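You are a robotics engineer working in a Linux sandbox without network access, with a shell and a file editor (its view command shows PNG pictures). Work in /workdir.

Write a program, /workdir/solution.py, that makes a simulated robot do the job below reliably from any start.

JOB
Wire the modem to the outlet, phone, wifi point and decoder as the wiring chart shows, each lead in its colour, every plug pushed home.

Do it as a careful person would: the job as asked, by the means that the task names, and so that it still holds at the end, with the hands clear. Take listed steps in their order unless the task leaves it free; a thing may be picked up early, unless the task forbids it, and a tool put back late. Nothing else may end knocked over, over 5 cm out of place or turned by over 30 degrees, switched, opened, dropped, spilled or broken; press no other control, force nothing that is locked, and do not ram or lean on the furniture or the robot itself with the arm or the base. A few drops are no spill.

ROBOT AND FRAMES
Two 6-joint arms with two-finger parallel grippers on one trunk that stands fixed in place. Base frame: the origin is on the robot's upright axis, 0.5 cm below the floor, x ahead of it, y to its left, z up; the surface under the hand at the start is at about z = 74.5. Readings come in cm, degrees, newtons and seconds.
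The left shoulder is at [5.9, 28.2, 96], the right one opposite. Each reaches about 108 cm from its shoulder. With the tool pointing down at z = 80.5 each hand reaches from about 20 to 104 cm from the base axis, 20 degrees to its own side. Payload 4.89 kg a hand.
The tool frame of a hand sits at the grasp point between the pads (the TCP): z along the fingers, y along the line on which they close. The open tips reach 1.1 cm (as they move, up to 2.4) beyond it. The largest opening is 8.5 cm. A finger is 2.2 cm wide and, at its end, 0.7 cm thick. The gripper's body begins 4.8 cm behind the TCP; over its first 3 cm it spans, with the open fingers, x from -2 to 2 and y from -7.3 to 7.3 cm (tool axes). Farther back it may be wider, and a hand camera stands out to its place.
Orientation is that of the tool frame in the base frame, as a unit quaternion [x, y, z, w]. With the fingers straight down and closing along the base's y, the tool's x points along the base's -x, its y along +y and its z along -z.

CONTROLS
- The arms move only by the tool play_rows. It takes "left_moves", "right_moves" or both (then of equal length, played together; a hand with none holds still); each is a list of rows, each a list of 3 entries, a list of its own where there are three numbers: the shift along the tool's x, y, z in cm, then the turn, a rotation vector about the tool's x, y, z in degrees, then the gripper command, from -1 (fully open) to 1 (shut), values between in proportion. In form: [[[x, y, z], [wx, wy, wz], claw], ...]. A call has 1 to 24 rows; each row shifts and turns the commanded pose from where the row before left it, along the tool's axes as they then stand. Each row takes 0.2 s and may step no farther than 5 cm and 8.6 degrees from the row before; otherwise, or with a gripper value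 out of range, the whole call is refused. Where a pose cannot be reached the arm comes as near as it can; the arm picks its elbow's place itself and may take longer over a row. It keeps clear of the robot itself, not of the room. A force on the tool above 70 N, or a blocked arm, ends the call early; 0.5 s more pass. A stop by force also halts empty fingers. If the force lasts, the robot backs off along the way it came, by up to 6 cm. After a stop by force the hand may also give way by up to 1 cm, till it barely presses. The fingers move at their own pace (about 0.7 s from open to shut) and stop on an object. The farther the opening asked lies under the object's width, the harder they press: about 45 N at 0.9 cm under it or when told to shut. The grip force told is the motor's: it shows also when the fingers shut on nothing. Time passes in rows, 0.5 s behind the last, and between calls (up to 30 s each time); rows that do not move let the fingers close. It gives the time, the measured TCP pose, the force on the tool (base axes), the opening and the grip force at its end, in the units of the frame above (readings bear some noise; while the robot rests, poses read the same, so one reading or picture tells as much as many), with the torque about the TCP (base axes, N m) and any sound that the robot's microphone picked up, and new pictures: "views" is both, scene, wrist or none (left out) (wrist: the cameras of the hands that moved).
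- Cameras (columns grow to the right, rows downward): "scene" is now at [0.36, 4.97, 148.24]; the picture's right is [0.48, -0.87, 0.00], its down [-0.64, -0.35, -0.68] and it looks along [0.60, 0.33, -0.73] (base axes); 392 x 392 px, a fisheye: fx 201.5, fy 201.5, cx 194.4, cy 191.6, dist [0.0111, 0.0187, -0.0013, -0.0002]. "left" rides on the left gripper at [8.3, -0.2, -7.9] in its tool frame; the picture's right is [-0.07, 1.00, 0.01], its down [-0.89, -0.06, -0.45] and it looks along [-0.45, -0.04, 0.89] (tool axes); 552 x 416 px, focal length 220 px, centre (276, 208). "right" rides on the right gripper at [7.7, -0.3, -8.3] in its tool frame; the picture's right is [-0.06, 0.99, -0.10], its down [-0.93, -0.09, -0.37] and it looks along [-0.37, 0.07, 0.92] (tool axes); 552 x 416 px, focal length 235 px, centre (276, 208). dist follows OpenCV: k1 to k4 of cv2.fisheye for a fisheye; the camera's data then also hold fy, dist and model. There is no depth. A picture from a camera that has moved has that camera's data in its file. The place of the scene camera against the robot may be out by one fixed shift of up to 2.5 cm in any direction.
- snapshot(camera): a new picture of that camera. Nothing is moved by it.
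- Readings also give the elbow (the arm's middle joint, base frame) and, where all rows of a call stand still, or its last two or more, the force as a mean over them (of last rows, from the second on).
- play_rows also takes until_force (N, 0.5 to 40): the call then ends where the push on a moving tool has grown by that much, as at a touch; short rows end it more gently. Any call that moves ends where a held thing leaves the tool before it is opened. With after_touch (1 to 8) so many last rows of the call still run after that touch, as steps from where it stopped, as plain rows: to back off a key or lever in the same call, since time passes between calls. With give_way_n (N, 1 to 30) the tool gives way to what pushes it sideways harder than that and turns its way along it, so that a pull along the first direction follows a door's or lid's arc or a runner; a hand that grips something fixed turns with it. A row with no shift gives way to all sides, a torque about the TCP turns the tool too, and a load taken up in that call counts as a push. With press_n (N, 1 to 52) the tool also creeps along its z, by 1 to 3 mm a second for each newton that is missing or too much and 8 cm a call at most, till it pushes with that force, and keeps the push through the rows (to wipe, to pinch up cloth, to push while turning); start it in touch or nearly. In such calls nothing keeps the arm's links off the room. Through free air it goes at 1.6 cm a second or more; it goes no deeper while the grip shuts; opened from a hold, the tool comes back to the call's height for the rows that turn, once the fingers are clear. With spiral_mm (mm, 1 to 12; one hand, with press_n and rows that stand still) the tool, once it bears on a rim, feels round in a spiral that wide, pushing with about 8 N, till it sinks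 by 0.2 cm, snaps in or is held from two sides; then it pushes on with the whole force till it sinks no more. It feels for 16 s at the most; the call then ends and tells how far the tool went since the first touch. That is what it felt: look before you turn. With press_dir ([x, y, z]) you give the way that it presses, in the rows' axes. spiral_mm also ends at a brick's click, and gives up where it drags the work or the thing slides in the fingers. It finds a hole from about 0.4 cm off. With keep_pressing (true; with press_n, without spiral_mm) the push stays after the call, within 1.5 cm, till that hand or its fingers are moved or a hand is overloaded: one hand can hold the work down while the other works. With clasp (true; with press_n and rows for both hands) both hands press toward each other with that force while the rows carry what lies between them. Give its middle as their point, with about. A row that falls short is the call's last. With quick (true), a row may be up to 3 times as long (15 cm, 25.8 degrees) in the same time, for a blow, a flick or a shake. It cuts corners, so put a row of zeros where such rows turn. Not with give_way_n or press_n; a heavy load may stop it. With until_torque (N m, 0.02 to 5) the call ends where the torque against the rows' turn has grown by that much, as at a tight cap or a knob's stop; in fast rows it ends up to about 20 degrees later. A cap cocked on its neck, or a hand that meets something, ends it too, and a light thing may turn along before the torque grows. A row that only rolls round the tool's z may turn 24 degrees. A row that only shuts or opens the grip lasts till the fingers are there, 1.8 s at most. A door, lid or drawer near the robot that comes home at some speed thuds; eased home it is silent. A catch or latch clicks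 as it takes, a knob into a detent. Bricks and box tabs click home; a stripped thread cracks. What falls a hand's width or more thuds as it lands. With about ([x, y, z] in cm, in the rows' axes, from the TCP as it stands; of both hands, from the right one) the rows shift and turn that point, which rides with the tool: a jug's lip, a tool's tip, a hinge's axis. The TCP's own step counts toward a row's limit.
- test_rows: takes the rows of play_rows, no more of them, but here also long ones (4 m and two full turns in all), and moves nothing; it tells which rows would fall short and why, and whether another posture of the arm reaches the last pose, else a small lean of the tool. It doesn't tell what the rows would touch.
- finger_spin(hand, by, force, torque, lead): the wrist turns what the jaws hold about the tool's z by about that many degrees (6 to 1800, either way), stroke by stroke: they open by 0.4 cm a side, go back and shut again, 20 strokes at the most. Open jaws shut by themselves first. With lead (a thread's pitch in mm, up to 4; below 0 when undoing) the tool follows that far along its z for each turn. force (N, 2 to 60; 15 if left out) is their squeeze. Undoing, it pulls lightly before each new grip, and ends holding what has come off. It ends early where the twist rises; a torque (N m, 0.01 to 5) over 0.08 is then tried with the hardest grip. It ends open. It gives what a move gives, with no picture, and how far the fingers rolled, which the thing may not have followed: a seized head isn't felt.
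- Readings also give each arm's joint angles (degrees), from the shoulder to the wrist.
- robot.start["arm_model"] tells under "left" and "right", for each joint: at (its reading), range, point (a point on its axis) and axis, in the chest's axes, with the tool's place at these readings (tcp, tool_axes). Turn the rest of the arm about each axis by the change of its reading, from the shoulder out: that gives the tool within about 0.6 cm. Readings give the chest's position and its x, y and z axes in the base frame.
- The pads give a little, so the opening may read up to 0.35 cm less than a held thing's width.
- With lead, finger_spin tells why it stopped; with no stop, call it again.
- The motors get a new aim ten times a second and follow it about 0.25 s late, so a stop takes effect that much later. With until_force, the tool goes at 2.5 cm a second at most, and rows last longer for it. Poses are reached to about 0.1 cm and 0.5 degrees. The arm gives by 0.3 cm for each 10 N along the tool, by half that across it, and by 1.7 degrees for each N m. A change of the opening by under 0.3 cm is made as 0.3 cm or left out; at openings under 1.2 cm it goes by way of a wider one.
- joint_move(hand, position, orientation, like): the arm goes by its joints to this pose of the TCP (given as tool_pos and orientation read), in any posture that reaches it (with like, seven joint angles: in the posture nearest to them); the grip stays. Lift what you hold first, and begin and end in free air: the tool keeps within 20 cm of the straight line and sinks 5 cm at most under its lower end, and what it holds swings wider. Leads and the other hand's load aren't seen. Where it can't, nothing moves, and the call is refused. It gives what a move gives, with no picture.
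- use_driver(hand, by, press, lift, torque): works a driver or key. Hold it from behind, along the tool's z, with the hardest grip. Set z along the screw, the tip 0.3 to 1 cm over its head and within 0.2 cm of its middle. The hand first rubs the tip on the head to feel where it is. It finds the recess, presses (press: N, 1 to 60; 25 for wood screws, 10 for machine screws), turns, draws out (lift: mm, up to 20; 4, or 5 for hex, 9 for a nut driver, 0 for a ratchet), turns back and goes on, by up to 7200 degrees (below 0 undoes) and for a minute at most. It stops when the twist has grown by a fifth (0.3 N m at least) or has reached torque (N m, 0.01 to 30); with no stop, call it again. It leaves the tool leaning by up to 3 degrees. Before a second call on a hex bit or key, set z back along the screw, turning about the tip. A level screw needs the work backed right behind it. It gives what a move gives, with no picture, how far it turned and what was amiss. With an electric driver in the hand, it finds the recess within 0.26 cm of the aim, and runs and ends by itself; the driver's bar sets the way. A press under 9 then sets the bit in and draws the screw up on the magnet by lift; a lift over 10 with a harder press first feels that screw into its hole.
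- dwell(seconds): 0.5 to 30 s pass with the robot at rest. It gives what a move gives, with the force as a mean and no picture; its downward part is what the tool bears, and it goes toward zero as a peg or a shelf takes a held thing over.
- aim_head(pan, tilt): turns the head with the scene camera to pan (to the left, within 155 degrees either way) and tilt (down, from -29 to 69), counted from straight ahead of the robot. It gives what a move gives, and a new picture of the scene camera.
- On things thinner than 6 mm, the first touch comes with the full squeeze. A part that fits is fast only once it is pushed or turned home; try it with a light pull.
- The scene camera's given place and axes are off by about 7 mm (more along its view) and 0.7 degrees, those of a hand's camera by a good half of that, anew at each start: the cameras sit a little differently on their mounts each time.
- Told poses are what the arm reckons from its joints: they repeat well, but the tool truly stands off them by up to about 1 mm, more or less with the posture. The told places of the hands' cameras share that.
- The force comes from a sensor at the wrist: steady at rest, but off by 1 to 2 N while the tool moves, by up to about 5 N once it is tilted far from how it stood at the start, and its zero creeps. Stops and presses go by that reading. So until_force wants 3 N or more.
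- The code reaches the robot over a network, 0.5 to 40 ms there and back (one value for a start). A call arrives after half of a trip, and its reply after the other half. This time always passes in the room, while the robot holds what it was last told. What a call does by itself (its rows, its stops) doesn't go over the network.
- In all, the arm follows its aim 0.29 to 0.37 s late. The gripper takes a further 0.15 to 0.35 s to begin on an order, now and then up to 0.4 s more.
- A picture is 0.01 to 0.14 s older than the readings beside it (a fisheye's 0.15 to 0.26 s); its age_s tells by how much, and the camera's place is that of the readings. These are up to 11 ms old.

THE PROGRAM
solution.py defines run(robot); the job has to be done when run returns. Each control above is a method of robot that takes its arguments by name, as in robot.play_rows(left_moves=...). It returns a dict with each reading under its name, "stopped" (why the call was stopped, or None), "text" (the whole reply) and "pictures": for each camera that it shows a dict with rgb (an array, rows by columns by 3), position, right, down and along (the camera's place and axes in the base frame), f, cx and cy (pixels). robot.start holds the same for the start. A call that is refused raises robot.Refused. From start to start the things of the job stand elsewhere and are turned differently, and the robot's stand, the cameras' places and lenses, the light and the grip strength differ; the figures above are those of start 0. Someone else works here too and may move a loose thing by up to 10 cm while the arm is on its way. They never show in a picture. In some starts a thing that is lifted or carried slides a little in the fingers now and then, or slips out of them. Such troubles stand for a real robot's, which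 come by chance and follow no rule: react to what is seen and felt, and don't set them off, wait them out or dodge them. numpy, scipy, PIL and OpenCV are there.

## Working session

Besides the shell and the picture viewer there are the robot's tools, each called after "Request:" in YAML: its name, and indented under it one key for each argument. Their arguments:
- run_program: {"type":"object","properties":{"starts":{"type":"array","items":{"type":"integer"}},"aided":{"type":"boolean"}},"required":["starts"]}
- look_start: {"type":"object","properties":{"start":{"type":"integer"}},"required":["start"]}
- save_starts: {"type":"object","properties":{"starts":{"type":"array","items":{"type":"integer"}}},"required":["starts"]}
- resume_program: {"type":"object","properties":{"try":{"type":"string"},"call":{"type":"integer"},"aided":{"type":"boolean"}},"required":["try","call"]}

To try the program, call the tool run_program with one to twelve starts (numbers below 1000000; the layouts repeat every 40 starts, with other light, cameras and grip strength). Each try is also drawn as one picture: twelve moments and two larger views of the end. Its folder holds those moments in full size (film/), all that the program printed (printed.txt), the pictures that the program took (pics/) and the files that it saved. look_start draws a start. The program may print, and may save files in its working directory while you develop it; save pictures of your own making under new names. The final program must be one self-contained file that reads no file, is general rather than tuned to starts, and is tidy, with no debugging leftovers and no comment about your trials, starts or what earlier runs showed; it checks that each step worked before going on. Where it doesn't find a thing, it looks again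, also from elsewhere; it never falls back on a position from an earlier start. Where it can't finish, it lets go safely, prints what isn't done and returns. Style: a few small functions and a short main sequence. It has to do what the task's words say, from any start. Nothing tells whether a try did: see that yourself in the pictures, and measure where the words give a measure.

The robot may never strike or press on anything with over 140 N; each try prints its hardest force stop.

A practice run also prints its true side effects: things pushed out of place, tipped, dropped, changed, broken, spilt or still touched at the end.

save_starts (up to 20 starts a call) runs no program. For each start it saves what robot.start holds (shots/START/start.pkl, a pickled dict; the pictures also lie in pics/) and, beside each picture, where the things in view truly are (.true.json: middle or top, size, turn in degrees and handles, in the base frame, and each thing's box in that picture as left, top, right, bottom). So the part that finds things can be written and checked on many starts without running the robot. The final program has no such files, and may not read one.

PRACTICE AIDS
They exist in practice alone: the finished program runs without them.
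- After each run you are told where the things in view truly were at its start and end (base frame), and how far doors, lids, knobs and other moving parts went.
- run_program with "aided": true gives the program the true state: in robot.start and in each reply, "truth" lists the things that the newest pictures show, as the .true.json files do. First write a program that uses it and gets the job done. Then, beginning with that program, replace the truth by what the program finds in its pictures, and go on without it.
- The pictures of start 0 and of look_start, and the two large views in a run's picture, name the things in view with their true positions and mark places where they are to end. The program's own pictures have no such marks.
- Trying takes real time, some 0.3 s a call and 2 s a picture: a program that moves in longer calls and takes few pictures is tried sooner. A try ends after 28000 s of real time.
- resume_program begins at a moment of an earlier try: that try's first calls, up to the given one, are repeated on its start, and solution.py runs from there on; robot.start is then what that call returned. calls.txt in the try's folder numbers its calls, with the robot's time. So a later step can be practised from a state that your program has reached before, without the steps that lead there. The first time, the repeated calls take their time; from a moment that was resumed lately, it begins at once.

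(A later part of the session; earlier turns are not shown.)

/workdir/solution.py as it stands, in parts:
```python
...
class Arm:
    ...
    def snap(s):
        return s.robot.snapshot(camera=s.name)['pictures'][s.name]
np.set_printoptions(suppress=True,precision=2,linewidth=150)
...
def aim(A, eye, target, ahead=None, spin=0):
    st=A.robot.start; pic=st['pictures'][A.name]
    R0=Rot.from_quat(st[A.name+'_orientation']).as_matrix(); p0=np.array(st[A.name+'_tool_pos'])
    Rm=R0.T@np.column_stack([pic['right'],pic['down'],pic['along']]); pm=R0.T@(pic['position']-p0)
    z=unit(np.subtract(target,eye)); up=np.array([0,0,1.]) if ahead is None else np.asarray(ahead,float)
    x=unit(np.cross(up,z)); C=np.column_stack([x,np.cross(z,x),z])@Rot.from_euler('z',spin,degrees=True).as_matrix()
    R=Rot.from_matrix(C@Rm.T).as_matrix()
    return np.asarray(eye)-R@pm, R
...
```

View /workdir/v/a.png

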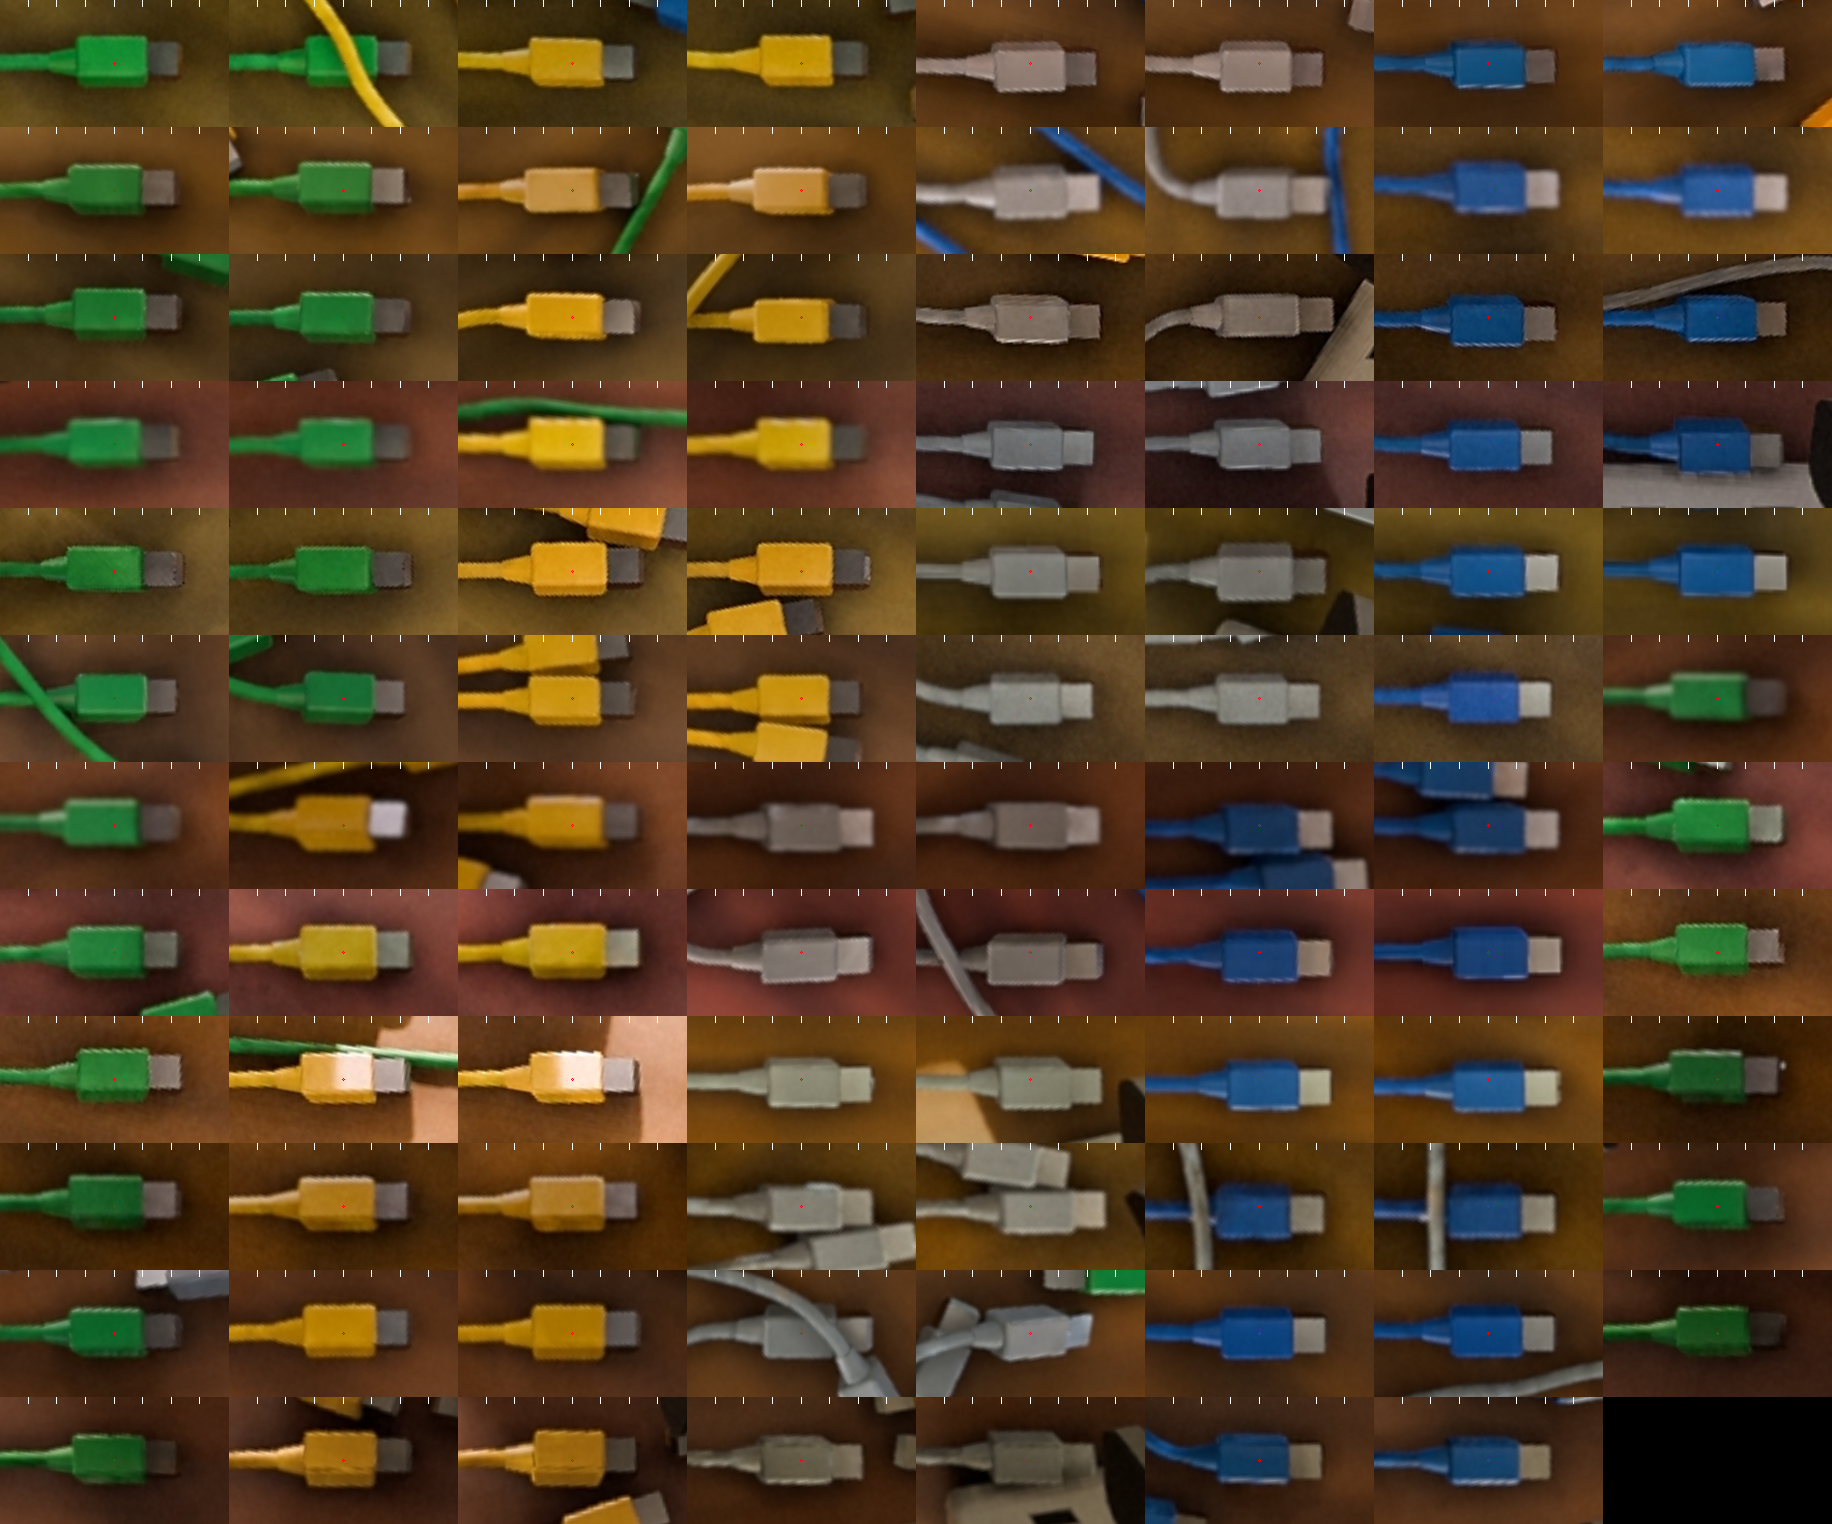

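```bash
cd /workdir/dev; cat > a_core.py <<'E'
"""Wires the modem to the outlet, phone, wifi point and decoder.

Lengths are in cm, angles in degrees. Once the modem is found, all work is done in the bench
frame: its origin is on the table under the modem's ports, x points into the sockets, z up.
"""
import itertools
from typing import NamedTuple

import cv2
import numpy as np
from scipy.optimize import least_squares
from scipy.spatial.transform import Rotation

X, Y, Z = np.eye(3)

# The kit at scale 1. The scale of this kit is measured from the spacing of the modem's ports.
PORTS = {"DSL": 6.0, "PHONE": 2.0, "LAN 1": -2.0, "LAN 2": -6.0}
SOCKET_SIZE = (1.3, 0.95)
SOCKET_HEIGHT = 3.44

REACH = 88.0


def unit(vector):
    return vector / np.linalg.norm(vector, axis=-1, keepdims=True)


def heading(yaw):
    return np.stack([np.cos(np.radians(yaw)), np.sin(np.radians(yaw)), np.zeros_like(yaw)], -1)


def bearing(vector):
    return np.degrees(np.arctan2(vector[1], vector[0]))


def wrap(angle, around=0.0):
    return (angle - around + 180) % 360 - 180 + around


def span(reach, step):
    """Evenly spaced values from -reach to reach."""
    count = round(reach / step)
    return np.arange(-count, count + 1) * float(step)


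def turn(angles):
    """The rotation for (yaw, roll, pitch); pitch lifts the x axis."""
    return Rotation.from_euler("ZXY", np.multiply(angles, [1, 1, -1]), degrees=True).as_matrix()


def angles_of(axes):
    return Rotation.from_matrix(axes).as_euler("ZXY", degrees=True) * [1, 1, -1]


class Pose(NamedTuple):
    """A place and its axes. A hand's x points away from its camera and its z up the fingers."""
    at: np.ndarray
    axes: np.ndarray

    def place(self, points):
        return self.at + np.asarray(points) @ self.axes.T

    def then(self, other):
        return Pose(self.place(other.at), self.axes @ other.axes)

    def inverse(self):
        return Pose(-self.at @ self.axes, self.axes.T)

    def shifted(self, shift):
        return Pose(self.at + shift, self.axes)


def pose(at, yaw=0.0, roll=0.0, pitch=0.0):
    return Pose(np.array(at, float), turn([yaw, roll, pitch]))


def told_camera(picture):
    return Pose(picture["position"], np.column_stack([picture[k] for k in ("right", "down", "along")]))


class View:
    """A hand camera's picture and the pose that it was taken from."""

    def __init__(self, picture, frame, mount_error):
        self.picture, self.rgb = picture, picture["rgb"]
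        self.camera = frame.then(told_camera(picture)).then(mount_error)

    def pixels(self, points):
        local = (points - self.camera.at) @ self.camera.axes
        middle = np.array([self.picture["cx"], self.picture["cy"]]) - 0.5
        return middle + self.picture["f"] * local[..., :2] / np.maximum(local[..., 2:], 0.1)

    def sample(self, image, grid):
        return cv2.remap(image, self.pixels(grid).astype(np.float32), None, cv2.INTER_LINEAR)


TOOL_AXES = np.diag([-1.0, 1.0, -1.0])


class Arm:
    """One arm with its gripper and camera. frame takes its readings to the working frame."""

    def __init__(self, robot, name, side):
        self.robot, self.name, self.side = robot, name, side
        self.frame = self.mount_error = pose([0, 0, 0])
        self.claw = -1.0
        self.read(robot.start)
        self.camera = self.hand.inverse().then(self.look().camera)

    def read(self, reply):
        self.reply = reply
        self.opening = reply[f"{self.name}_opening"]
        return not reply["stopped"]

    @property
    def hand(self):
        axes = Rotation.from_quat(self.reply[f"{self.name}_orientation"]).as_matrix() @ TOOL_AXES
        return self.frame.then(Pose(np.array(self.reply[f"{self.name}_tool_pos"]), axes))

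    @property
    def force(self):
        return self.frame.axes @ self.reply[f"{self.name}_wrist_force"]

    def look(self):
        return View(self.robot.snapshot(camera=self.name)["pictures"][self.name], self.frame, self.mount_error)

    def stretch(self, hand):
        """Distance and direction in which the arm has to stretch for this pose."""
        column = self.robot.start["arm_model"][self.name]["point"][0]
        out = hand.place([0, 0, 24]) - self.frame.place(np.add(column, self.robot.start["chest position"]))
        return np.linalg.norm(out), bearing(out) + self.side * np.degrees(13.3 / np.linalg.norm(out[:2]))

    def angles(self, hand):
        """Yaw, roll and pitch, with the yaw counted the way that the wrist can turn."""
        yaw, roll, pitch = angles_of(hand.axes)
        return np.array([wrap(yaw, self.stretch(hand)[1]), roll, pitch])

    def reaches(self, hand):
        distance, direction = self.stretch(hand)
        return distance < REACH and abs(self.angles(hand)[0] - direction) < 165

    def play(self, rows, **options):
        return self.read(self.robot.play_rows(**{f"{self.name}_moves": rows}, **options))

    def rest(self, rows=1, **options):
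        return self.play([[[0, 0, 0], [0, 0, 0], self.claw]] * rows, **options)

    def grip(self, width):
        self.claw = 1 - 2 * width / 8.5
        self.rest()

    def rows_to(self, goal, step):
        start = self.hand
        first, last = self.angles(start), self.angles(goal)
        count = int(np.ceil(max(np.linalg.norm(goal.at - start.at) / step, abs(last - first).sum() / 8, 1)))
        shares = np.cumsum([0] + [1] * count + [0.5, 0.15] * (count > 1))
        path = [pose(start.at + share * (goal.at - start.at), *(first + share * (last - first)))
                for share in shares / shares[-1]]
        steps = [a.inverse().then(b) for a, b in itertools.pairwise(path)]
        return [[(TOOL_AXES @ s.at).tolist(),
                 (TOOL_AXES @ Rotation.from_matrix(s.axes).as_rotvec(degrees=True)).tolist(), self.claw]
                for s in steps]

    def go(self, goal, step=4.5, **options):
        """Moves straight to the pose. False if something stopped the hand on the way."""
        rows = self.rows_to(goal, step)
        return all(self.play(rows[i:i + 24], **options) for i in range(0, len(rows), 24))

    def aimed(self, eye, target, spin=0.0):
        """The hand's pose that puts its camera at eye, looking at target."""
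        along = unit(np.subtract(target, eye))
        right = unit(np.cross(Z, along))
        camera = Pose(np.array(eye, float), np.column_stack([right, np.cross(along, right), along]) @ turn([spin, 0, 0]))
        return camera.then(self.camera.inverse())

    def look_from(self, hand):
        self.go(hand)
        return self.look()

    def park(self):
        self.go(self.frame.then(pose([38, 40 * self.side, 108])))


def pattern(cell, half_width, half_height, boxes):
    """A template made of boxes, each given as (y, z, width, height, brightness)."""
    y, z = np.meshgrid(span(half_width, cell), span(half_height, cell))
    image = sum(value * np.clip((width / 2 - abs(y - at_y)) / cell + 0.5, 0, 1)
                * np.clip((height / 2 - abs(z - at_z)) / cell + 0.5, 0, 1)
                for at_y, at_z, width, height, value in boxes)
    return cell, cv2.GaussianBlur(image.astype(np.float32), None, max(0.07 / cell, 0.7))


MODEM_FACE = pattern(0.2, 7.6, 2.0, [box for y in PORTS.values()
                                     for box in ((y, 0, *SOCKET_SIZE, -1), (y, 1.5, 2.7, 0.8, -0.3))])
WHITE_FACE = pattern(0.1, 2.2, 2.2, [(0, 0, *SOCKET_SIZE, -1), (0, 1.6, 2.7, 0.8, -0.3)])
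BLACK_FACE = pattern(0.1, 2.2, 2.2, [(0, 0, *SOCKET_SIZE, -0.6), (0, 0, 1.5, 1.15, 0.4), (0, 1.6, 2.7, 0.8, 1)])
WHITE_SOCKET = pattern(0.03, 1.3, 1.0, [(0, 0, *SOCKET_SIZE, -1)])
BLACK_SOCKET = pattern(0.03, 1.2, 0.9, [(0, 0, 1.22, 0.87, -1), (0, 0, 1.45, 1.1, 1)])


def sweep(views, sought, centre, reach, yaws=(0.0,), slack=0):
    """Score, place and yaw of the upright face near centre on which the views best show a pattern."""
    cell, template = sought
    greys = [cv2.cvtColor(view.rgb, cv2.COLOR_RGB2GRAY).astype(np.float32) for view in views]
    rows, columns = np.array(template.shape) // 2
    y, z = np.meshgrid(span(reach[1] + columns * cell, cell), span(reach[2] + rows * cell, cell))
    best = (-1.0, centre, 0.0)
    for yaw, depth in itertools.product(yaws, span(reach[0], cell * (2 + slack))):
        grid = centre + depth * heading(yaw) + y[..., None] * heading(yaw + 90) + z[..., None] * Z
        scores = [cv2.matchTemplate(view.sample(grey, grid), template, cv2.TM_CCOEFF_NORMED)
                  for view, grey in zip(views, greys)]
        score = np.mean([0.2 * s + 0.8 * cv2.dilate(s, np.ones((2 * slack + 1,) * 2)) for s in scores], 0)
        row, column = np.unravel_index(score.argmax(), score.shape)
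        if score[row, column] > best[0]:
            best = (score[row, column], grid[row + rows, column + columns], yaw)
    return best


def find_modem(arms):
    """A first guess at the bench frame, in the base frame, from a picture of each hand."""
    for back, height in ((45, 102), (50, 96), (40, 108)):
        views = [arm.look_from(arm.aimed([back, 18 * arm.side, height], [85, 8 * arm.side, 88])) for arm in arms]
        score, centre, yaw = sweep(views, MODEM_FACE, np.array([85, 0, 78]), (22, 42, 1.8), span(28, 4), slack=2)
        log("modem", score, centre, yaw)
        if score > 0.55:
            return pose(centre - SOCKET_HEIGHT * Z, yaw)
    raise GiveUp("the modem was not found")


def port_sightings(view):
    """(y of the port, its pixel) for each port of the modem that the view shows."""
    _, centre, yaw = sweep([view], MODEM_FACE, SOCKET_HEIGHT * Z, (2, 2, 1.6), span(6, 3))
    found = [(y, *sweep([view], WHITE_SOCKET, centre + y * heading(yaw + 90), (0, 0.7, 0.6), [yaw])[:2])
             for y in PORTS.values()]
    return [(y, view.pixels(at)) for y, score, at in found if score > 0.85]


def calibrate(arm, views):
    """Fits the bench frame and the camera's mount error to the ports as seen. Gives the kit's scale."""
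    sightings = [(view.picture, y, pixel) for view in views for y, pixel in port_sightings(view)]

    def unpack(x):
        return pose(x[:3], x[3]).then(arm.frame), pose(x[4:7], *x[7:10]), 1 + x[10] / 10

    def misfit(x):
        frame, mount_error, scale = unpack(x)
        return np.concatenate([View(picture, frame, mount_error).pixels(scale * (y * Y + SOCKET_HEIGHT * Z)) - pixel
                               for picture, y, pixel in sightings] + [0.3 * x[4:], 0.01 * x[:4]])

    fit = least_squares(misfit, least_squares(misfit, np.zeros(11), loss="soft_l1").x, loss="cauchy", f_scale=0.7)
    log("calibrate", arm.name, len(sightings), np.median(abs(fit.fun)), abs(fit.fun).max(), fit.x)
    if len(sightings) < 18 or np.median(abs(fit.fun)) > 0.5:
        return None
    arm.frame, arm.mount_error, scale = unpack(fit.x)
    return scale


class GiveUp(Exception):
    """The job cannot go on."""


DEVICES = {"outlet": (WHITE_FACE, WHITE_SOCKET, 36), "phone": (BLACK_FACE, BLACK_SOCKET, 21),
           "decoder": (BLACK_FACE, BLACK_SOCKET, -21), "wifi point": (WHITE_FACE, WHITE_SOCKET, -36)}
STATIONS = [((-34, 12, 20), 6, 0), ((-19, -10, 12), 0, 0), ((-16, 2, 22), 0, 0), ((-23, 2, 14), 0, 45),
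            ((-23, 4, 14), 0, -45), ((-19, 14, 11), 4, 0), ((-19, 12, 11), 19, 0), ((-19, 26, 10), 28, 0), ((-19, 38, 10), 30, 0)]


def survey_side(arm):
    """Calibrates the arm's camera and finds the sockets of the modem and of the devices on its side."""
    for shift in ([0, 0, 0], [-2, 2, 3], [1, -2, 5]):
        views = [arm.look_from(arm.aimed(np.add(eye, shift) * [1, arm.side, 1], [0, y * arm.side, 6], spin))
                 for eye, y, spin in STATIONS]
        scale = calibrate(arm, views)
        if scale is None:
            continue
        views = [View(view.picture, arm.frame, arm.mount_error) for view in views[-3:]]
        sockets = {name: scale * (y * Y + SOCKET_HEIGHT * Z) for name, y in PORTS.items()}
        for name, (face, socket, y) in DEVICES.items():
            if y * arm.side > 0:
                score, at, _ = sweep(views, face, y * Y + SOCKET_HEIGHT * Z, (3, 6, 0.8))
                fine, at, _ = sweep(views, socket, at, (0.4, 0.3, 0.3))
                log(name, score, fine, at, scale * SOCKET_HEIGHT)
                if min(score, fine) > 0.5:
                    sockets[name] = at
        if len(sockets) == len(PORTS) + 2:
            return scale, sockets
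    raise GiveUp(f"the sockets on the {arm.name} were not found")
E
cat > z_exp.py <<'E'

import pickle
np.set_printoptions(suppress=True,precision=2,linewidth=170)
def log(*a): print(*[round(float(x),2) if isinstance(x,(float,np.floating)) else x for x in a])
def show(A,tag,*more):
    r=A.reply
    extra=[l[:70] for l in r['text'].split('\n') if not l.startswith(('left','right','chest','head','t:'))]
    log(tag,r['t'],A.hand.at,A.angles(A.hand),'F',A.force,'op',A.opening,*more,extra)
def setup(robot):
    arms=[Arm(robot,'left',1),Arm(robot,'right',-1)]
    bench=find_modem(arms); sockets={}
    for a in arms: a.frame=bench.inverse()
    arms[1].park()
    for a in arms:
        k,s=survey_side(a); sockets.update(s); a.park()
    return arms,k,sockets
def true_plugs(A,colour):
    r=A.robot.snapshot(camera='scene'); out=[]
    for t in r['truth']:
        if t['name']==colour+' plug':
            out.append(A.frame.then(pose(t['centre'],t['yaw']+90,0,t['tilt']-90))); log('   true',colour,out[-1].at,angles_of(out[-1].axes),t['foot_top_z'],t['size'])
    return out
def simple_pick(A,plug,k,pitch=15):
    yaw=angles_of(plug.axes)[0]
    tip=plug.at-.6*heading(yaw); tip[2]=0.15+1.1*np.sin(np.radians(pitch))
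    H=pose(tip,yaw,0,pitch).then(pose([0,0,2.3]))
    A.claw=1-2*2.8/8.5
    A.go(H.shifted(9*Z)); A.go(H.shifted(2*Z)); A.go(H,until_force=4); A.grip(0); show(A,'held')
    held=A.hand.inverse().then(plug)
    A.go(A.hand.shifted(7*Z))
    return held
E
cat a_core.py z_exp.py > ../solution.py; cat >> ../solution.py <<'E'
def run(robot):
    arms,k,S=setup(robot)
    robot.aim_head(pan=0,tilt=45)
    for col,a,b in (('grey','DSL','outlet'),('green','PHONE','phone'),('blue','LAN 1','wifi point'),('yellow','LAN 2','decoder')):
        for name in (a,b):
            A=arms[0] if S[b][1]>0 else arms[1]
            other=arms[1] if A is arms[0] else arms[0]
            P=[p for p in true_plugs(A,col) if not (p.at[2]>2.5 and p.at[0]>-2)]
            if not P: continue
            if len(P)==2:
                d=P[0].axes[:,1]+P[1].axes[:,1]
                P.sort(key=lambda p:-(p.at@d)*np.sign(S[a][1]-S[b][1]))
            held=simple_pick(A,P[0],k)
            G=pose(S[name]-2.33*k*X).then(held.inverse()); G=pose(G.at,0,0,angles_of(G.axes)[2]); G.at[1]=S[name][1]
            A.go(G.shifted([-5,0,4]),until_force=5); show(A,'carried')
            A.go(G.shifted([-.7,0,0])); A.look()
            A.go(G.shifted([1.5,0,0]),.15,until_force=5); show(A,'touch',A.hand.at-G.at)
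            A.rest(2,press_n=25,spiral_mm=4,press_dir=(TOOL_AXES@A.hand.axes.T@X).tolist()); show(A,'pressed',A.hand.at-G.at)
            A.grip(2.4); A.go(A.hand.shifted([-1,0,10]))
            A.go(pose([-22,S[name][1]/2,24])); A.look(); A.park()
    for c in ('grey','green','blue','yellow'): true_plugs(A,c)
E
```

```text
(no output)
```

Request:
run_program:
  starts: [1,2,7,26]
  aided: true

```text
start 1: the program ran to its end; ended at 446 s after 178 calls; force stops 0; side effects: none; picture: runs/007_start1/film.png
truly, at the start (base frame, cm): grey lead middle [74.9, -15.4, 73.5]; grey plug middle [74.3, 0.7, 73.8], turned -7.0 degrees; grey plug middle [83.3, -4.0, 73.8], turned -16.0 degrees; green lead middle [64.7, 23.5, 73.5]; green plug middle [67.8, 9.2, 73.8], turned -159.0 degrees; green plug middle [71.9, 10.8, 73.8], turned -159.0 degrees; blue lead middle [65.8, -3.8, 73.5]; blue plug middle [57.4, 8.2, 73.8], turned 27.0 degrees; blue plug middle [61.3, 10.2, 73.8], turned 27.0 degrees; yellow lead middle [64.6, 40.2, 73.5]; yellow plug middle [68.3, 25.3, 73.8], turned -160.0 degrees; yellow plug middle [76.3, 30.9, 73.8], turned -140.0 degrees
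truly, at the end (base frame, cm): grey lead middle [63.1, 40.6, 74.5]; grey plug middle [75.0, 47.6, 76.6], turned -78.0 degrees; grey plug middle [62.8, 54.9, 74.0], turned 6.0 degrees; green lead middle [68.8, 23.4, 75.3]; green plug middle [81.6, 14.9, 76.6], turned -82.0 degrees; green plug middle [78.1, 34.0, 76.6], turned -78.0 degrees; blue lead middle [80.9, -8.2, 75.7]; blue plug middle [82.5, 10.8, 76.6], turned -76.0 degrees; blue plug middle [89.2, -23.0, 76.6], turned -78.0 degrees; yellow lead middle [64.4, 40.3, 73.5]; yellow plug middle [68.2, 25.3, 73.8], turned -155.0 degrees; yellow plug middle [76.2, 31.0, 73.8], turned -140.0 degrees
  0.  -0. ] [75.9, 77.3] [1.4, 1.3, 4.7]
   true blue [-20.81   8.25   0.7 ] [110.8   0.   -0. ] [73.1, 74.5] [1.4, 1.3, 4.7]
held 301.9 [-20.33   7.14   2.71] [110.84  -0.13  15.18] F [0.53 0.61 0.9 ] op 1.43 []
carried 322.2 [ -8.6  -36.49   9.49] [ 0.17  0.11 15.15] F [ 0.08 -0.12  0.1 ] op 1.43 []
touch 326.7 [ -2.93 -36.52   5.48] [-0.37 -0.4  15.2 ] F [ 1.    0.41 -0.3 ] op 1.43 [ 0.74 -0.02  0.06] ['stopped in row 12 (right hand): the force on the tool changed by as mu']
pressed 343.4 [ -2.44 -36.59   5.63] [ 1.37  0.09 10.74] F [-3.14 -0.4   2.5 ] op 1.43 [ 1.24 -0.09  0.21] ['the right tool went since the first touch: [0.47, 0.0, 0.14]', 'stopped in row 2 (right hand): it sank and bears again, or is held fro']
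   true yellow [-12.66  14.89   0.7 ] [-76.2   0.   -0. ] [73.1, 74.5] [1.4, 1.3, 4.7]
   true yellow [-3.71 18.93  0.7 ] [-61.2   0.   -0. ] [73.1, 74.5] [1.4, 1.3, 4.7]
held 359.9 [-10.85  12.12  14.14] [-54.76   0.59  13.25] F [ 0.16 -0.24  0.9 ] op 0.0 []
carried 369.4 [-4.78 -6.04 20.92] [ 0.01 -0.06 13.5 ] F [-0.73 -0.06  0.2 ] op 0.0 []
touch 375.1 [ 1.74 -5.97 16.92] [-0.13 -0.13 13.25] F [-0.61  0.02 -0.3 ] op 0.0 [1.54 0.02 0.04] []
pressed 387.8 [ 3.61 -6.   16.91] [-0.13 -0.14 13.37] F [ 0.78 -0.16 -0.1 ] op 0.0 [ 3.41 -0.    0.03] []
   true yellow [-12.66  14.89   0.7 ] [-76.2   0.   -0. ] [73.1, 74.5] [1.4, 1.3, 4.7]
   true yellow [-3.71 18.93  0.7 ] [-61.2   0.   -0. ] [73.1, 74.5] [1.4, 1.3, 4.7]
held 403.8 [-10.84  12.1   13.92] [-54.69   0.26  13.38] F [ 0.16 -0.24  0.3 ] op 0.0 []
carried 419.1 [ -4.85 -21.47  20.79] [-0.11 -0.04 13.5 ] F [ 0.43 -0.39  0.  ] op 0.0 []
touch 424.8 [  1.57 -21.55  16.66] [-0.11 -0.04 13.5 ] F [-0.72 -0.57 -0.3 ] op 0.0 [ 1.34 -0.05  0.03] []
pressed 437.5 [  8.13 -21.58  16.61] [-0.11 -0.04 13.5 ] F [-0.55 -0.2  -0.1 ] op 0.0 [ 7.9  -0.08 -0.02] []
   true grey [-1.66 35.45  3.5 ] [ 0.8  0.  -1. ] [75.9, 77.3] [1.4, 1.3, 4.7]
   true grey [-12.21  44.98   0.9 ] [84.8  0.  -8. ] [73.0, 74.9] [1.4, 1.3, 4.7]
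   true green [-1.54  2.09  3.5 ] [-3.2 -0.  -1. ] [75.9, 77.3] [1.4, 1.3, 4.7]
   true green [-1.26 21.5   3.5 ] [ 0.8  0.  -2. ] [75.9, 77.4] [1.4, 1.3, 4.7]
   true blue [-1.45 -2.11  3.5 ] [ 2.8  0.  -0. ] [75.9, 77.3] [1.4, 1.3, 4.7]
   true blue [ -1.44 -36.57   3.5 ] [ 0.8  0.  -2. ] [75.9, 77.4] [1.4, 1.3, 4.7]
   true yellow [-12.66  14.89   0.7 ] [-76.2   0.   -0. ] [73.1, 74.5] [1.4, 1.3, 4.7]
   true yellow [-3.71 18.93  0.7 ] [-61.2   0.   -0. ] [73.1, 74.5] [1.4, 1.3, 4.7]

start 2: the program ran to its end; ended at 455 s after 178 calls; force stops 0; side effects: none; picture: runs/007_start2/film.png
truly, at the start (base frame, cm): grey lead middle [66.9, -28.3, 74.4]; grey plug middle [62.8, -13.4, 74.8], turned 0.0 degrees; grey plug middle [73.3, -14.4, 74.8], turned 4.0 degrees; green lead middle [61.8, 25.5, 74.5]; green plug middle [60.8, 10.4, 74.8], turned -172.0 degrees; green plug middle [65.6, 11.7, 74.8], turned -180.0 degrees; blue lead middle [46.7, -14.7, 74.4]; blue plug middle [54.1, -1.8, 74.8], turned -42.0 degrees; blue plug middle [57.4, -4.7, 74.8], turned -40.0 degrees; yellow lead middle [66.9, 15.0, 74.4]; yellow plug middle [60.6, 1.3, 74.8], turned 169.0 degrees; yellow plug middle [73.0, 0.4, 74.8], turned -149.0 degrees
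truly, at the end (base frame, cm): grey lead middle [66.9, -28.3, 74.4]; grey plug middle [62.8, -13.4, 74.8], turned 0.0 degrees; grey plug middle [73.3, -14.4, 74.8], turned 4.0 degrees; green lead middle [65.4, 4.9, 76.2]; green plug middle [78.6, -3.4, 77.6], turned -94.0 degrees; green plug middle [79.4, 16.0, 77.7], turned -91.0 degrees; blue lead middle [48.2, -8.0, 74.4]; blue plug middle [57.5, 5.0, 74.8], turned -45.0 degrees; blue plug middle [62.9, -4.8, 74.8], turned -63.0 degrees; yellow lead middle [65.7, -12.7, 76.3]; yellow plug middle [76.5, -26.8, 77.7], turned -97.0 degrees; yellow plug middle [78.0, -11.6, 77.7], turned -94.0 degrees
  0.08 15.07] F [ 2.53 -1.94  4.2 ] op 0.0 []
carried 339.5 [ -8.49 -36.54  10.82] [ 0.25  0.23 14.94] F [-0.59 -0.24  0.4 ] op 0.0 []
touch 345.0 [ -1.95 -36.51   6.76] [-0.16 -0.29 14.96] F [ 0.03 -0.5  -0.3 ] op 0.0 [ 1.59  0.02 -0.03] []
pressed 362.7 [ -1.64 -36.82   7.15] [ 0.14  0.25 15.05] F [-9.54  3.37  3.3 ] op 0.0 [ 1.9  -0.29  0.36] ['the right tool went since the first touch: [-0.03, -0.31, 0.39]']
   true yellow [-19.43   5.46   0.86] [-97.19   0.    -0.  ] [74.1, 75.5] [1.5, 1.4, 4.8]
   true yellow [-4.75  6.24  0.86] [-52.19   0.    -0.  ] [74.1, 75.5] [1.5, 1.4, 4.8]
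held 379.7 [-5.53  7.2   2.73] [-52.18  -0.08  15.28] F [-0.05 -0.71  1.8 ] op 1.48 []
carried 387.4 [-8.66 -6.17  9.4 ] [-0.1   0.17 15.05] F [-0.27 -0.52  0.2 ] op 1.48 []
touch 391.2 [-3.45 -6.25  5.53] [-0.22  0.21 15.64] F [ 1.55 -0.7   0.5 ] op 1.48 [ 0.21 -0.01  0.08] ['stopped in row 9 (right hand): the force on the tool changed by as muc']
pressed 395.3 [-2.31 -6.27  5.74] [ 0.24  0.02 11.72] F [-1.63 -1.11  0.3 ] op 1.48 [ 1.34 -0.03  0.29] ['the right tool went since the first touch: [0.9, -0.07, 0.22]', 'heard: snap', 'stopped in row 2 (right hand): it sank and bears again, or is held fro']
   true yellow [-28.45  -5.16   0.86] [-123.19    0.     -0.  ] [74.1, 75.5] [1.5, 1.4, 4.8]
   true yellow [-1.21 -6.25  3.76] [-0.19  0.   -1.  ] [77.0, 78.4] [1.5, 1.4, 4.8]
held 412.7 [-27.77  -4.1    2.78] [-123.35    0.19   14.85] F [-1.69 -0.21  1.8 ] op 1.48 []
carried 425.2 [ -8.61 -21.5    9.57] [-0.09  0.28 15.05] F [-0.89 -0.16  0.  ] op 1.48 []
touch 429.3 [ -3.4  -21.5    5.56] [ 0.29 -0.34 15.07] F [-1.08 -0.27  1.9 ] op 1.48 [0.28 0.03 0.03] ['stopped in row 10 (right hand): the force on the tool changed by as mu']
pressed 446.5 [ -2.72 -21.4    5.73] [-2.27 -0.75 12.  ] F [-7.76 -3.82  2.9 ] op 1.48 [0.95 0.13 0.2 ] ['the right tool went since the first touch: [0.58, 0.08, 0.15]']
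   true grey [-16.27  -8.96   0.86] [93.81  0.   -0.  ] [74.1, 75.5] [1.5, 1.4, 4.8]
   true grey [-5.72 -9.26  0.86] [97.81  0.   -0.  ] [74.1, 75.5] [1.5, 1.4, 4.8]
   true green [-1.17  2.07  3.66] [-0.19  0.    1.  ] [76.9, 78.4] [1.5, 1.4, 4.8]
   true green [-1.65 21.48  3.76] [ 2.81  0.   -0.  ] [77.0, 78.4] [1.5, 1.4, 4.8]
   true blue [-22.78   9.05   0.86] [48.81  0.   -0.  ] [74.1, 75.5] [1.5, 1.4, 4.8]
   true blue [-16.74  -0.37   0.86] [30.81  0.   -0.  ] [74.1, 75.5] [1.5, 1.4, 4.8]
   true yellow [ -1.71 -21.42   3.76] [-3.19  0.   -1.  ] [77.0, 78.5] [1.5, 1.4, 4.8]

start 7: the program ran to its end; ended at 435 s after 179 calls; force stops 0; side effects: none; picture: runs/007_start7/film.png
truly, at the start (base frame, cm): grey lead middle [62.3, -46.0, 74.3]; grey plug middle [60.4, -32.3, 74.6], turned 25.0 degrees; grey plug middle [66.6, -31.6, 74.6], turned -6.0 degrees; green lead middle [62.3, 1.7, 74.3]; green plug middle [52.6, -9.1, 74.6], turned 153.0 degrees; green plug middle [57.3, -12.3, 74.6], turned 145.0 degrees; blue lead middle [52.5, -33.7, 74.3]; blue plug middle [56.5, -19.3, 74.6], turned -11.0 degrees; blue plug middle [63.7, -23.8, 74.6], turned -39.0 degrees; yellow lead middle [73.8, -3.1, 74.3]; yellow plug middle [64.3, -13.0, 74.6], turned 146.0 degrees; yellow plug middle [67.9, -17.5, 74.6], turned 150.0 degrees
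truly, at the end (base frame, cm): grey lead middle [62.3, -46.0, 74.3]; grey plug middle [60.4, -32.3, 74.6], turned 25.0 degrees; grey plug middle [66.6, -31.6, 74.6], turned -6.0 degrees; green lead middle [69.5, -8.6, 77.1]; green plug middle [82.7, -2.8, 77.5], turned -101.0 degrees; blue lead middle [62.0, -23.4, 74.4]; blue plug middle [76.1, -25.5, 74.7], turned -99.0 degrees; blue plug middle [76.2, -22.1, 74.6], turned -73.0 degrees; yellow lead middle [60.8, -33.0, 75.5]; yellow plug middle [72.1, -44.3, 77.4], turned -105.0 degrees; yellow plug middle [76.3, -29.4, 77.4], turned -104.0 degrees
7] [ 0.1   0.23 14.68] F [-0.24 -0.27  0.6 ] op 0.0 [1.56 0.   0.08] []
pressed 345.5 [ -1.73 -36.83   8.17] [-0.   -0.56 14.78] F [-8.55  1.93  5.  ] op 0.0 [ 2.35 -0.35  0.08] ['the right tool went since the first touch: [-0.1, -0.33, 0.02]']
   true yellow [-16.71   6.24   0.62] [-118.56    0.     -0.  ] [74.0, 75.3] [1.4, 1.3, 4.7]
   true yellow [-11.9    4.38   0.62] [-128.56    0.     -0.  ] [74.0, 75.3] [1.4, 1.3, 4.7]
held 362.8 [-11.16   5.34   2.64] [-128.91   -0.23   14.94] F [ 0.01 -0.82  0.  ] op 1.44 []
carried 369.8 [-8.55 -5.99  9.41] [-0.06 -0.05 15.07] F [-0.06  1.02  0.  ] op 1.44 []
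touch 374.2 [-2.97 -5.99  5.43] [-0.04  0.04 14.93] F [ 2.13  0.14 -1.7 ] op 1.44 [ 0.56  0.01 -0.03] ['stopped in row 12 (right hand): the force on the tool changed by as mu']
pressed 385.1 [-2.37 -6.08  5.49] [ 1.21  0.65 13.57] F [-1.31 -0.13  1.5 ] op 1.44 [ 1.16 -0.09  0.03] ['the right tool went since the first touch: [0.46, -0.22, 0.03]', 'heard: snap', 'stopped in row 2 (right hand): it sank and bears again, or is held fro']
   true yellow [-22.67   8.12   0.62] [-137.56    0.     -0.  ] [74.0, 75.3] [1.4, 1.3, 4.7]
   true yellow [-1.15 -6.07  3.42] [ 0.44  0.   -2.  ] [76.7, 78.2] [1.4, 1.3, 4.7]
held 402.4 [-21.79   8.94   2.65] [-137.65    0.05   15.05] F [-0.33 -0.71  0.3 ] op 1.44 []
carried 417.9 [ -8.51 -21.47   9.4 ] [ 0.11  0.28 15.13] F [0.04 0.63 0.2 ] op 1.44 []
touch 421.9 [ -3.23 -21.47   5.4 ] [ 0.03 -0.17 15.2 ] F [0.9  0.13 0.3 ] op 1.44 [ 0.31  0.03 -0.07] ['stopped in row 10 (right hand): the force on the tool changed by as mu']
pressed 427.4 [ -2.55 -21.47   5.64] [-0.21  0.04 10.18] F [-2.93 -0.65  0.4 ] op 1.44 [0.99 0.03 0.17] ['the right tool went since the first touch: [0.61, -0.16, 0.2]', 'stopped in row 2 (right hand): it sank and bears again, or is held fro']
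   true grey [-15.85 -12.74   0.62] [129.44   0.    -0.  ] [74.0, 75.3] [1.4, 1.3, 4.7]
   true grey [-10.02 -10.52   0.62] [98.44  0.   -0.  ] [74.0, 75.3] [1.4, 1.3, 4.7]
   true green [-1.16  1.99  3.42] [-0.56  0.    1.  ] [76.7, 78.1] [1.4, 1.3, 4.7]
   true green [-1.61 21.39  3.52] [ 3.44  0.   -2.  ] [76.7, 78.2] [1.4, 1.3, 4.7]
   true blue [-2.34 -2.24  0.72] [ 5.44  0.   -4.  ] [73.9, 75.5] [1.4, 1.3, 4.7]
   true blue [-3.09  1.07  0.62] [31.44  0.   -0.  ] [74.0, 75.3] [1.4, 1.3, 4.7]
   true yellow [ -1.53 -21.45   3.42] [-0.56  0.   -2.  ] [76.7, 78.2] [1.4, 1.3, 4.7]
   true yellow [-1.18 -5.97  3.42] [ 0.44  0.   -0.  ] [76.7, 78.1] [1.4, 1.3, 4.7]

start 26: the program crashed; ended at 106 s after 80 calls; force stops 0; side effects: none; picture: runs/007_start26/film.png
truly, at the start (base frame, cm): grey lead middle [77.5, -29.9, 75.0]; grey plug middle [72.9, -16.0, 75.4], turned 19.0 degrees; grey plug middle [77.3, -15.3, 75.4], turned 14.0 degrees; green lead middle [48.9, 15.1, 75.0]; green plug middle [53.3, 0.2, 75.4], turned -145.0 degrees; green plug middle [61.7, 6.9, 75.4], turned -140.0 degrees; blue lead middle [55.3, -27.3, 75.0]; blue plug middle [63.4, -13.7, 75.4], turned -39.0 degrees; blue plug middle [69.0, -22.2, 75.4], turned -46.0 degrees; yellow lead middle [72.5, 20.5, 75.0]; yellow plug middle [63.7, 9.2, 75.4], turned 158.0 degrees; yellow plug middle [69.5, 5.3, 75.4], turned 161.0 degrees
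truly, at the end (base frame, cm): grey lead middle [77.5, -29.9, 75.0]; grey plug middle [72.9, -16.0, 75.4], turned 19.0 degrees; grey plug middle [77.3, -15.3, 75.4], turned 14.0 degrees; green lead middle [48.9, 15.1, 75.0]; blue lead middle [55.3, -27.3, 75.0]; blue plug middle [69.0, -22.2, 75.4], turned -46.0 degrees; yellow lead middle [72.5, 20.5, 75.0]; yellow plug middle [69.5, 5.3, 75.4], turned 161.0 degrees
modem 0.78 [82.07 -4.01 78.2 ] 4.0
calibrate left 30 0.08 0.36 [ 0.08 -0.34  0.12 -0.31  0.26 -0.4   0.59 -0.17  0.36  0.09  0.09]
outlet 0.87 0.98 [-0.   35.54  3.44] 3.47
phone 0.77 0.83 [ 0.   21.51  3.47] 3.47
calibrate right 30 0.47 20.26 [ 0.2  -0.32  1.47 -1.38  3.58 -0.07 -4.49 -1.07  0.34  5.98  2.32]
decoder 0.55 0.29 [  0.16 -19.28   3.94] 4.24
wifi point 0.46 0.69 [ -1.82 -37.91   4.51] 4.24
calibrate right 29 0.4 15.09 [ 1.89  0.39 -1.58  1.09  3.11  0.45 -6.37 -0.17  0.72  4.72  1.6 ]
decoder 0.64 0.33 [ -0.26 -20.65   4.  ] 3.99
wifi point 0.53 0.65 [  0.48 -38.07   3.6 ] 3.99
calibrate right 27 0.36 68.94 [ 3.86 -0.1  -3.31  0.4   0.47  0.09 -7.98  0.61 -0.3   0.29  0.62]
decoder 0.59 0.01 [  2.88 -15.9    4.25] 3.65
wifi point 0.47 0.52 [  1.44 -36.2    2.34] 3.65
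Traceback (most recent call last):
  File "solution.py", line 320, in run
    arms,k,S=setup(robot)
             ~~~~~^^^^^^^
  File "solution.py", line 302, in setup
    k,s=survey_side(a); sockets.update(s); a.park()
        ~~~~~~~~~~~^^^
  File "solution.py", line 287, in survey_side
    raise GiveUp(f"the sockets on the {arm.name} were not found")
<run_path>.GiveUp: the sockets on the right were not found
```

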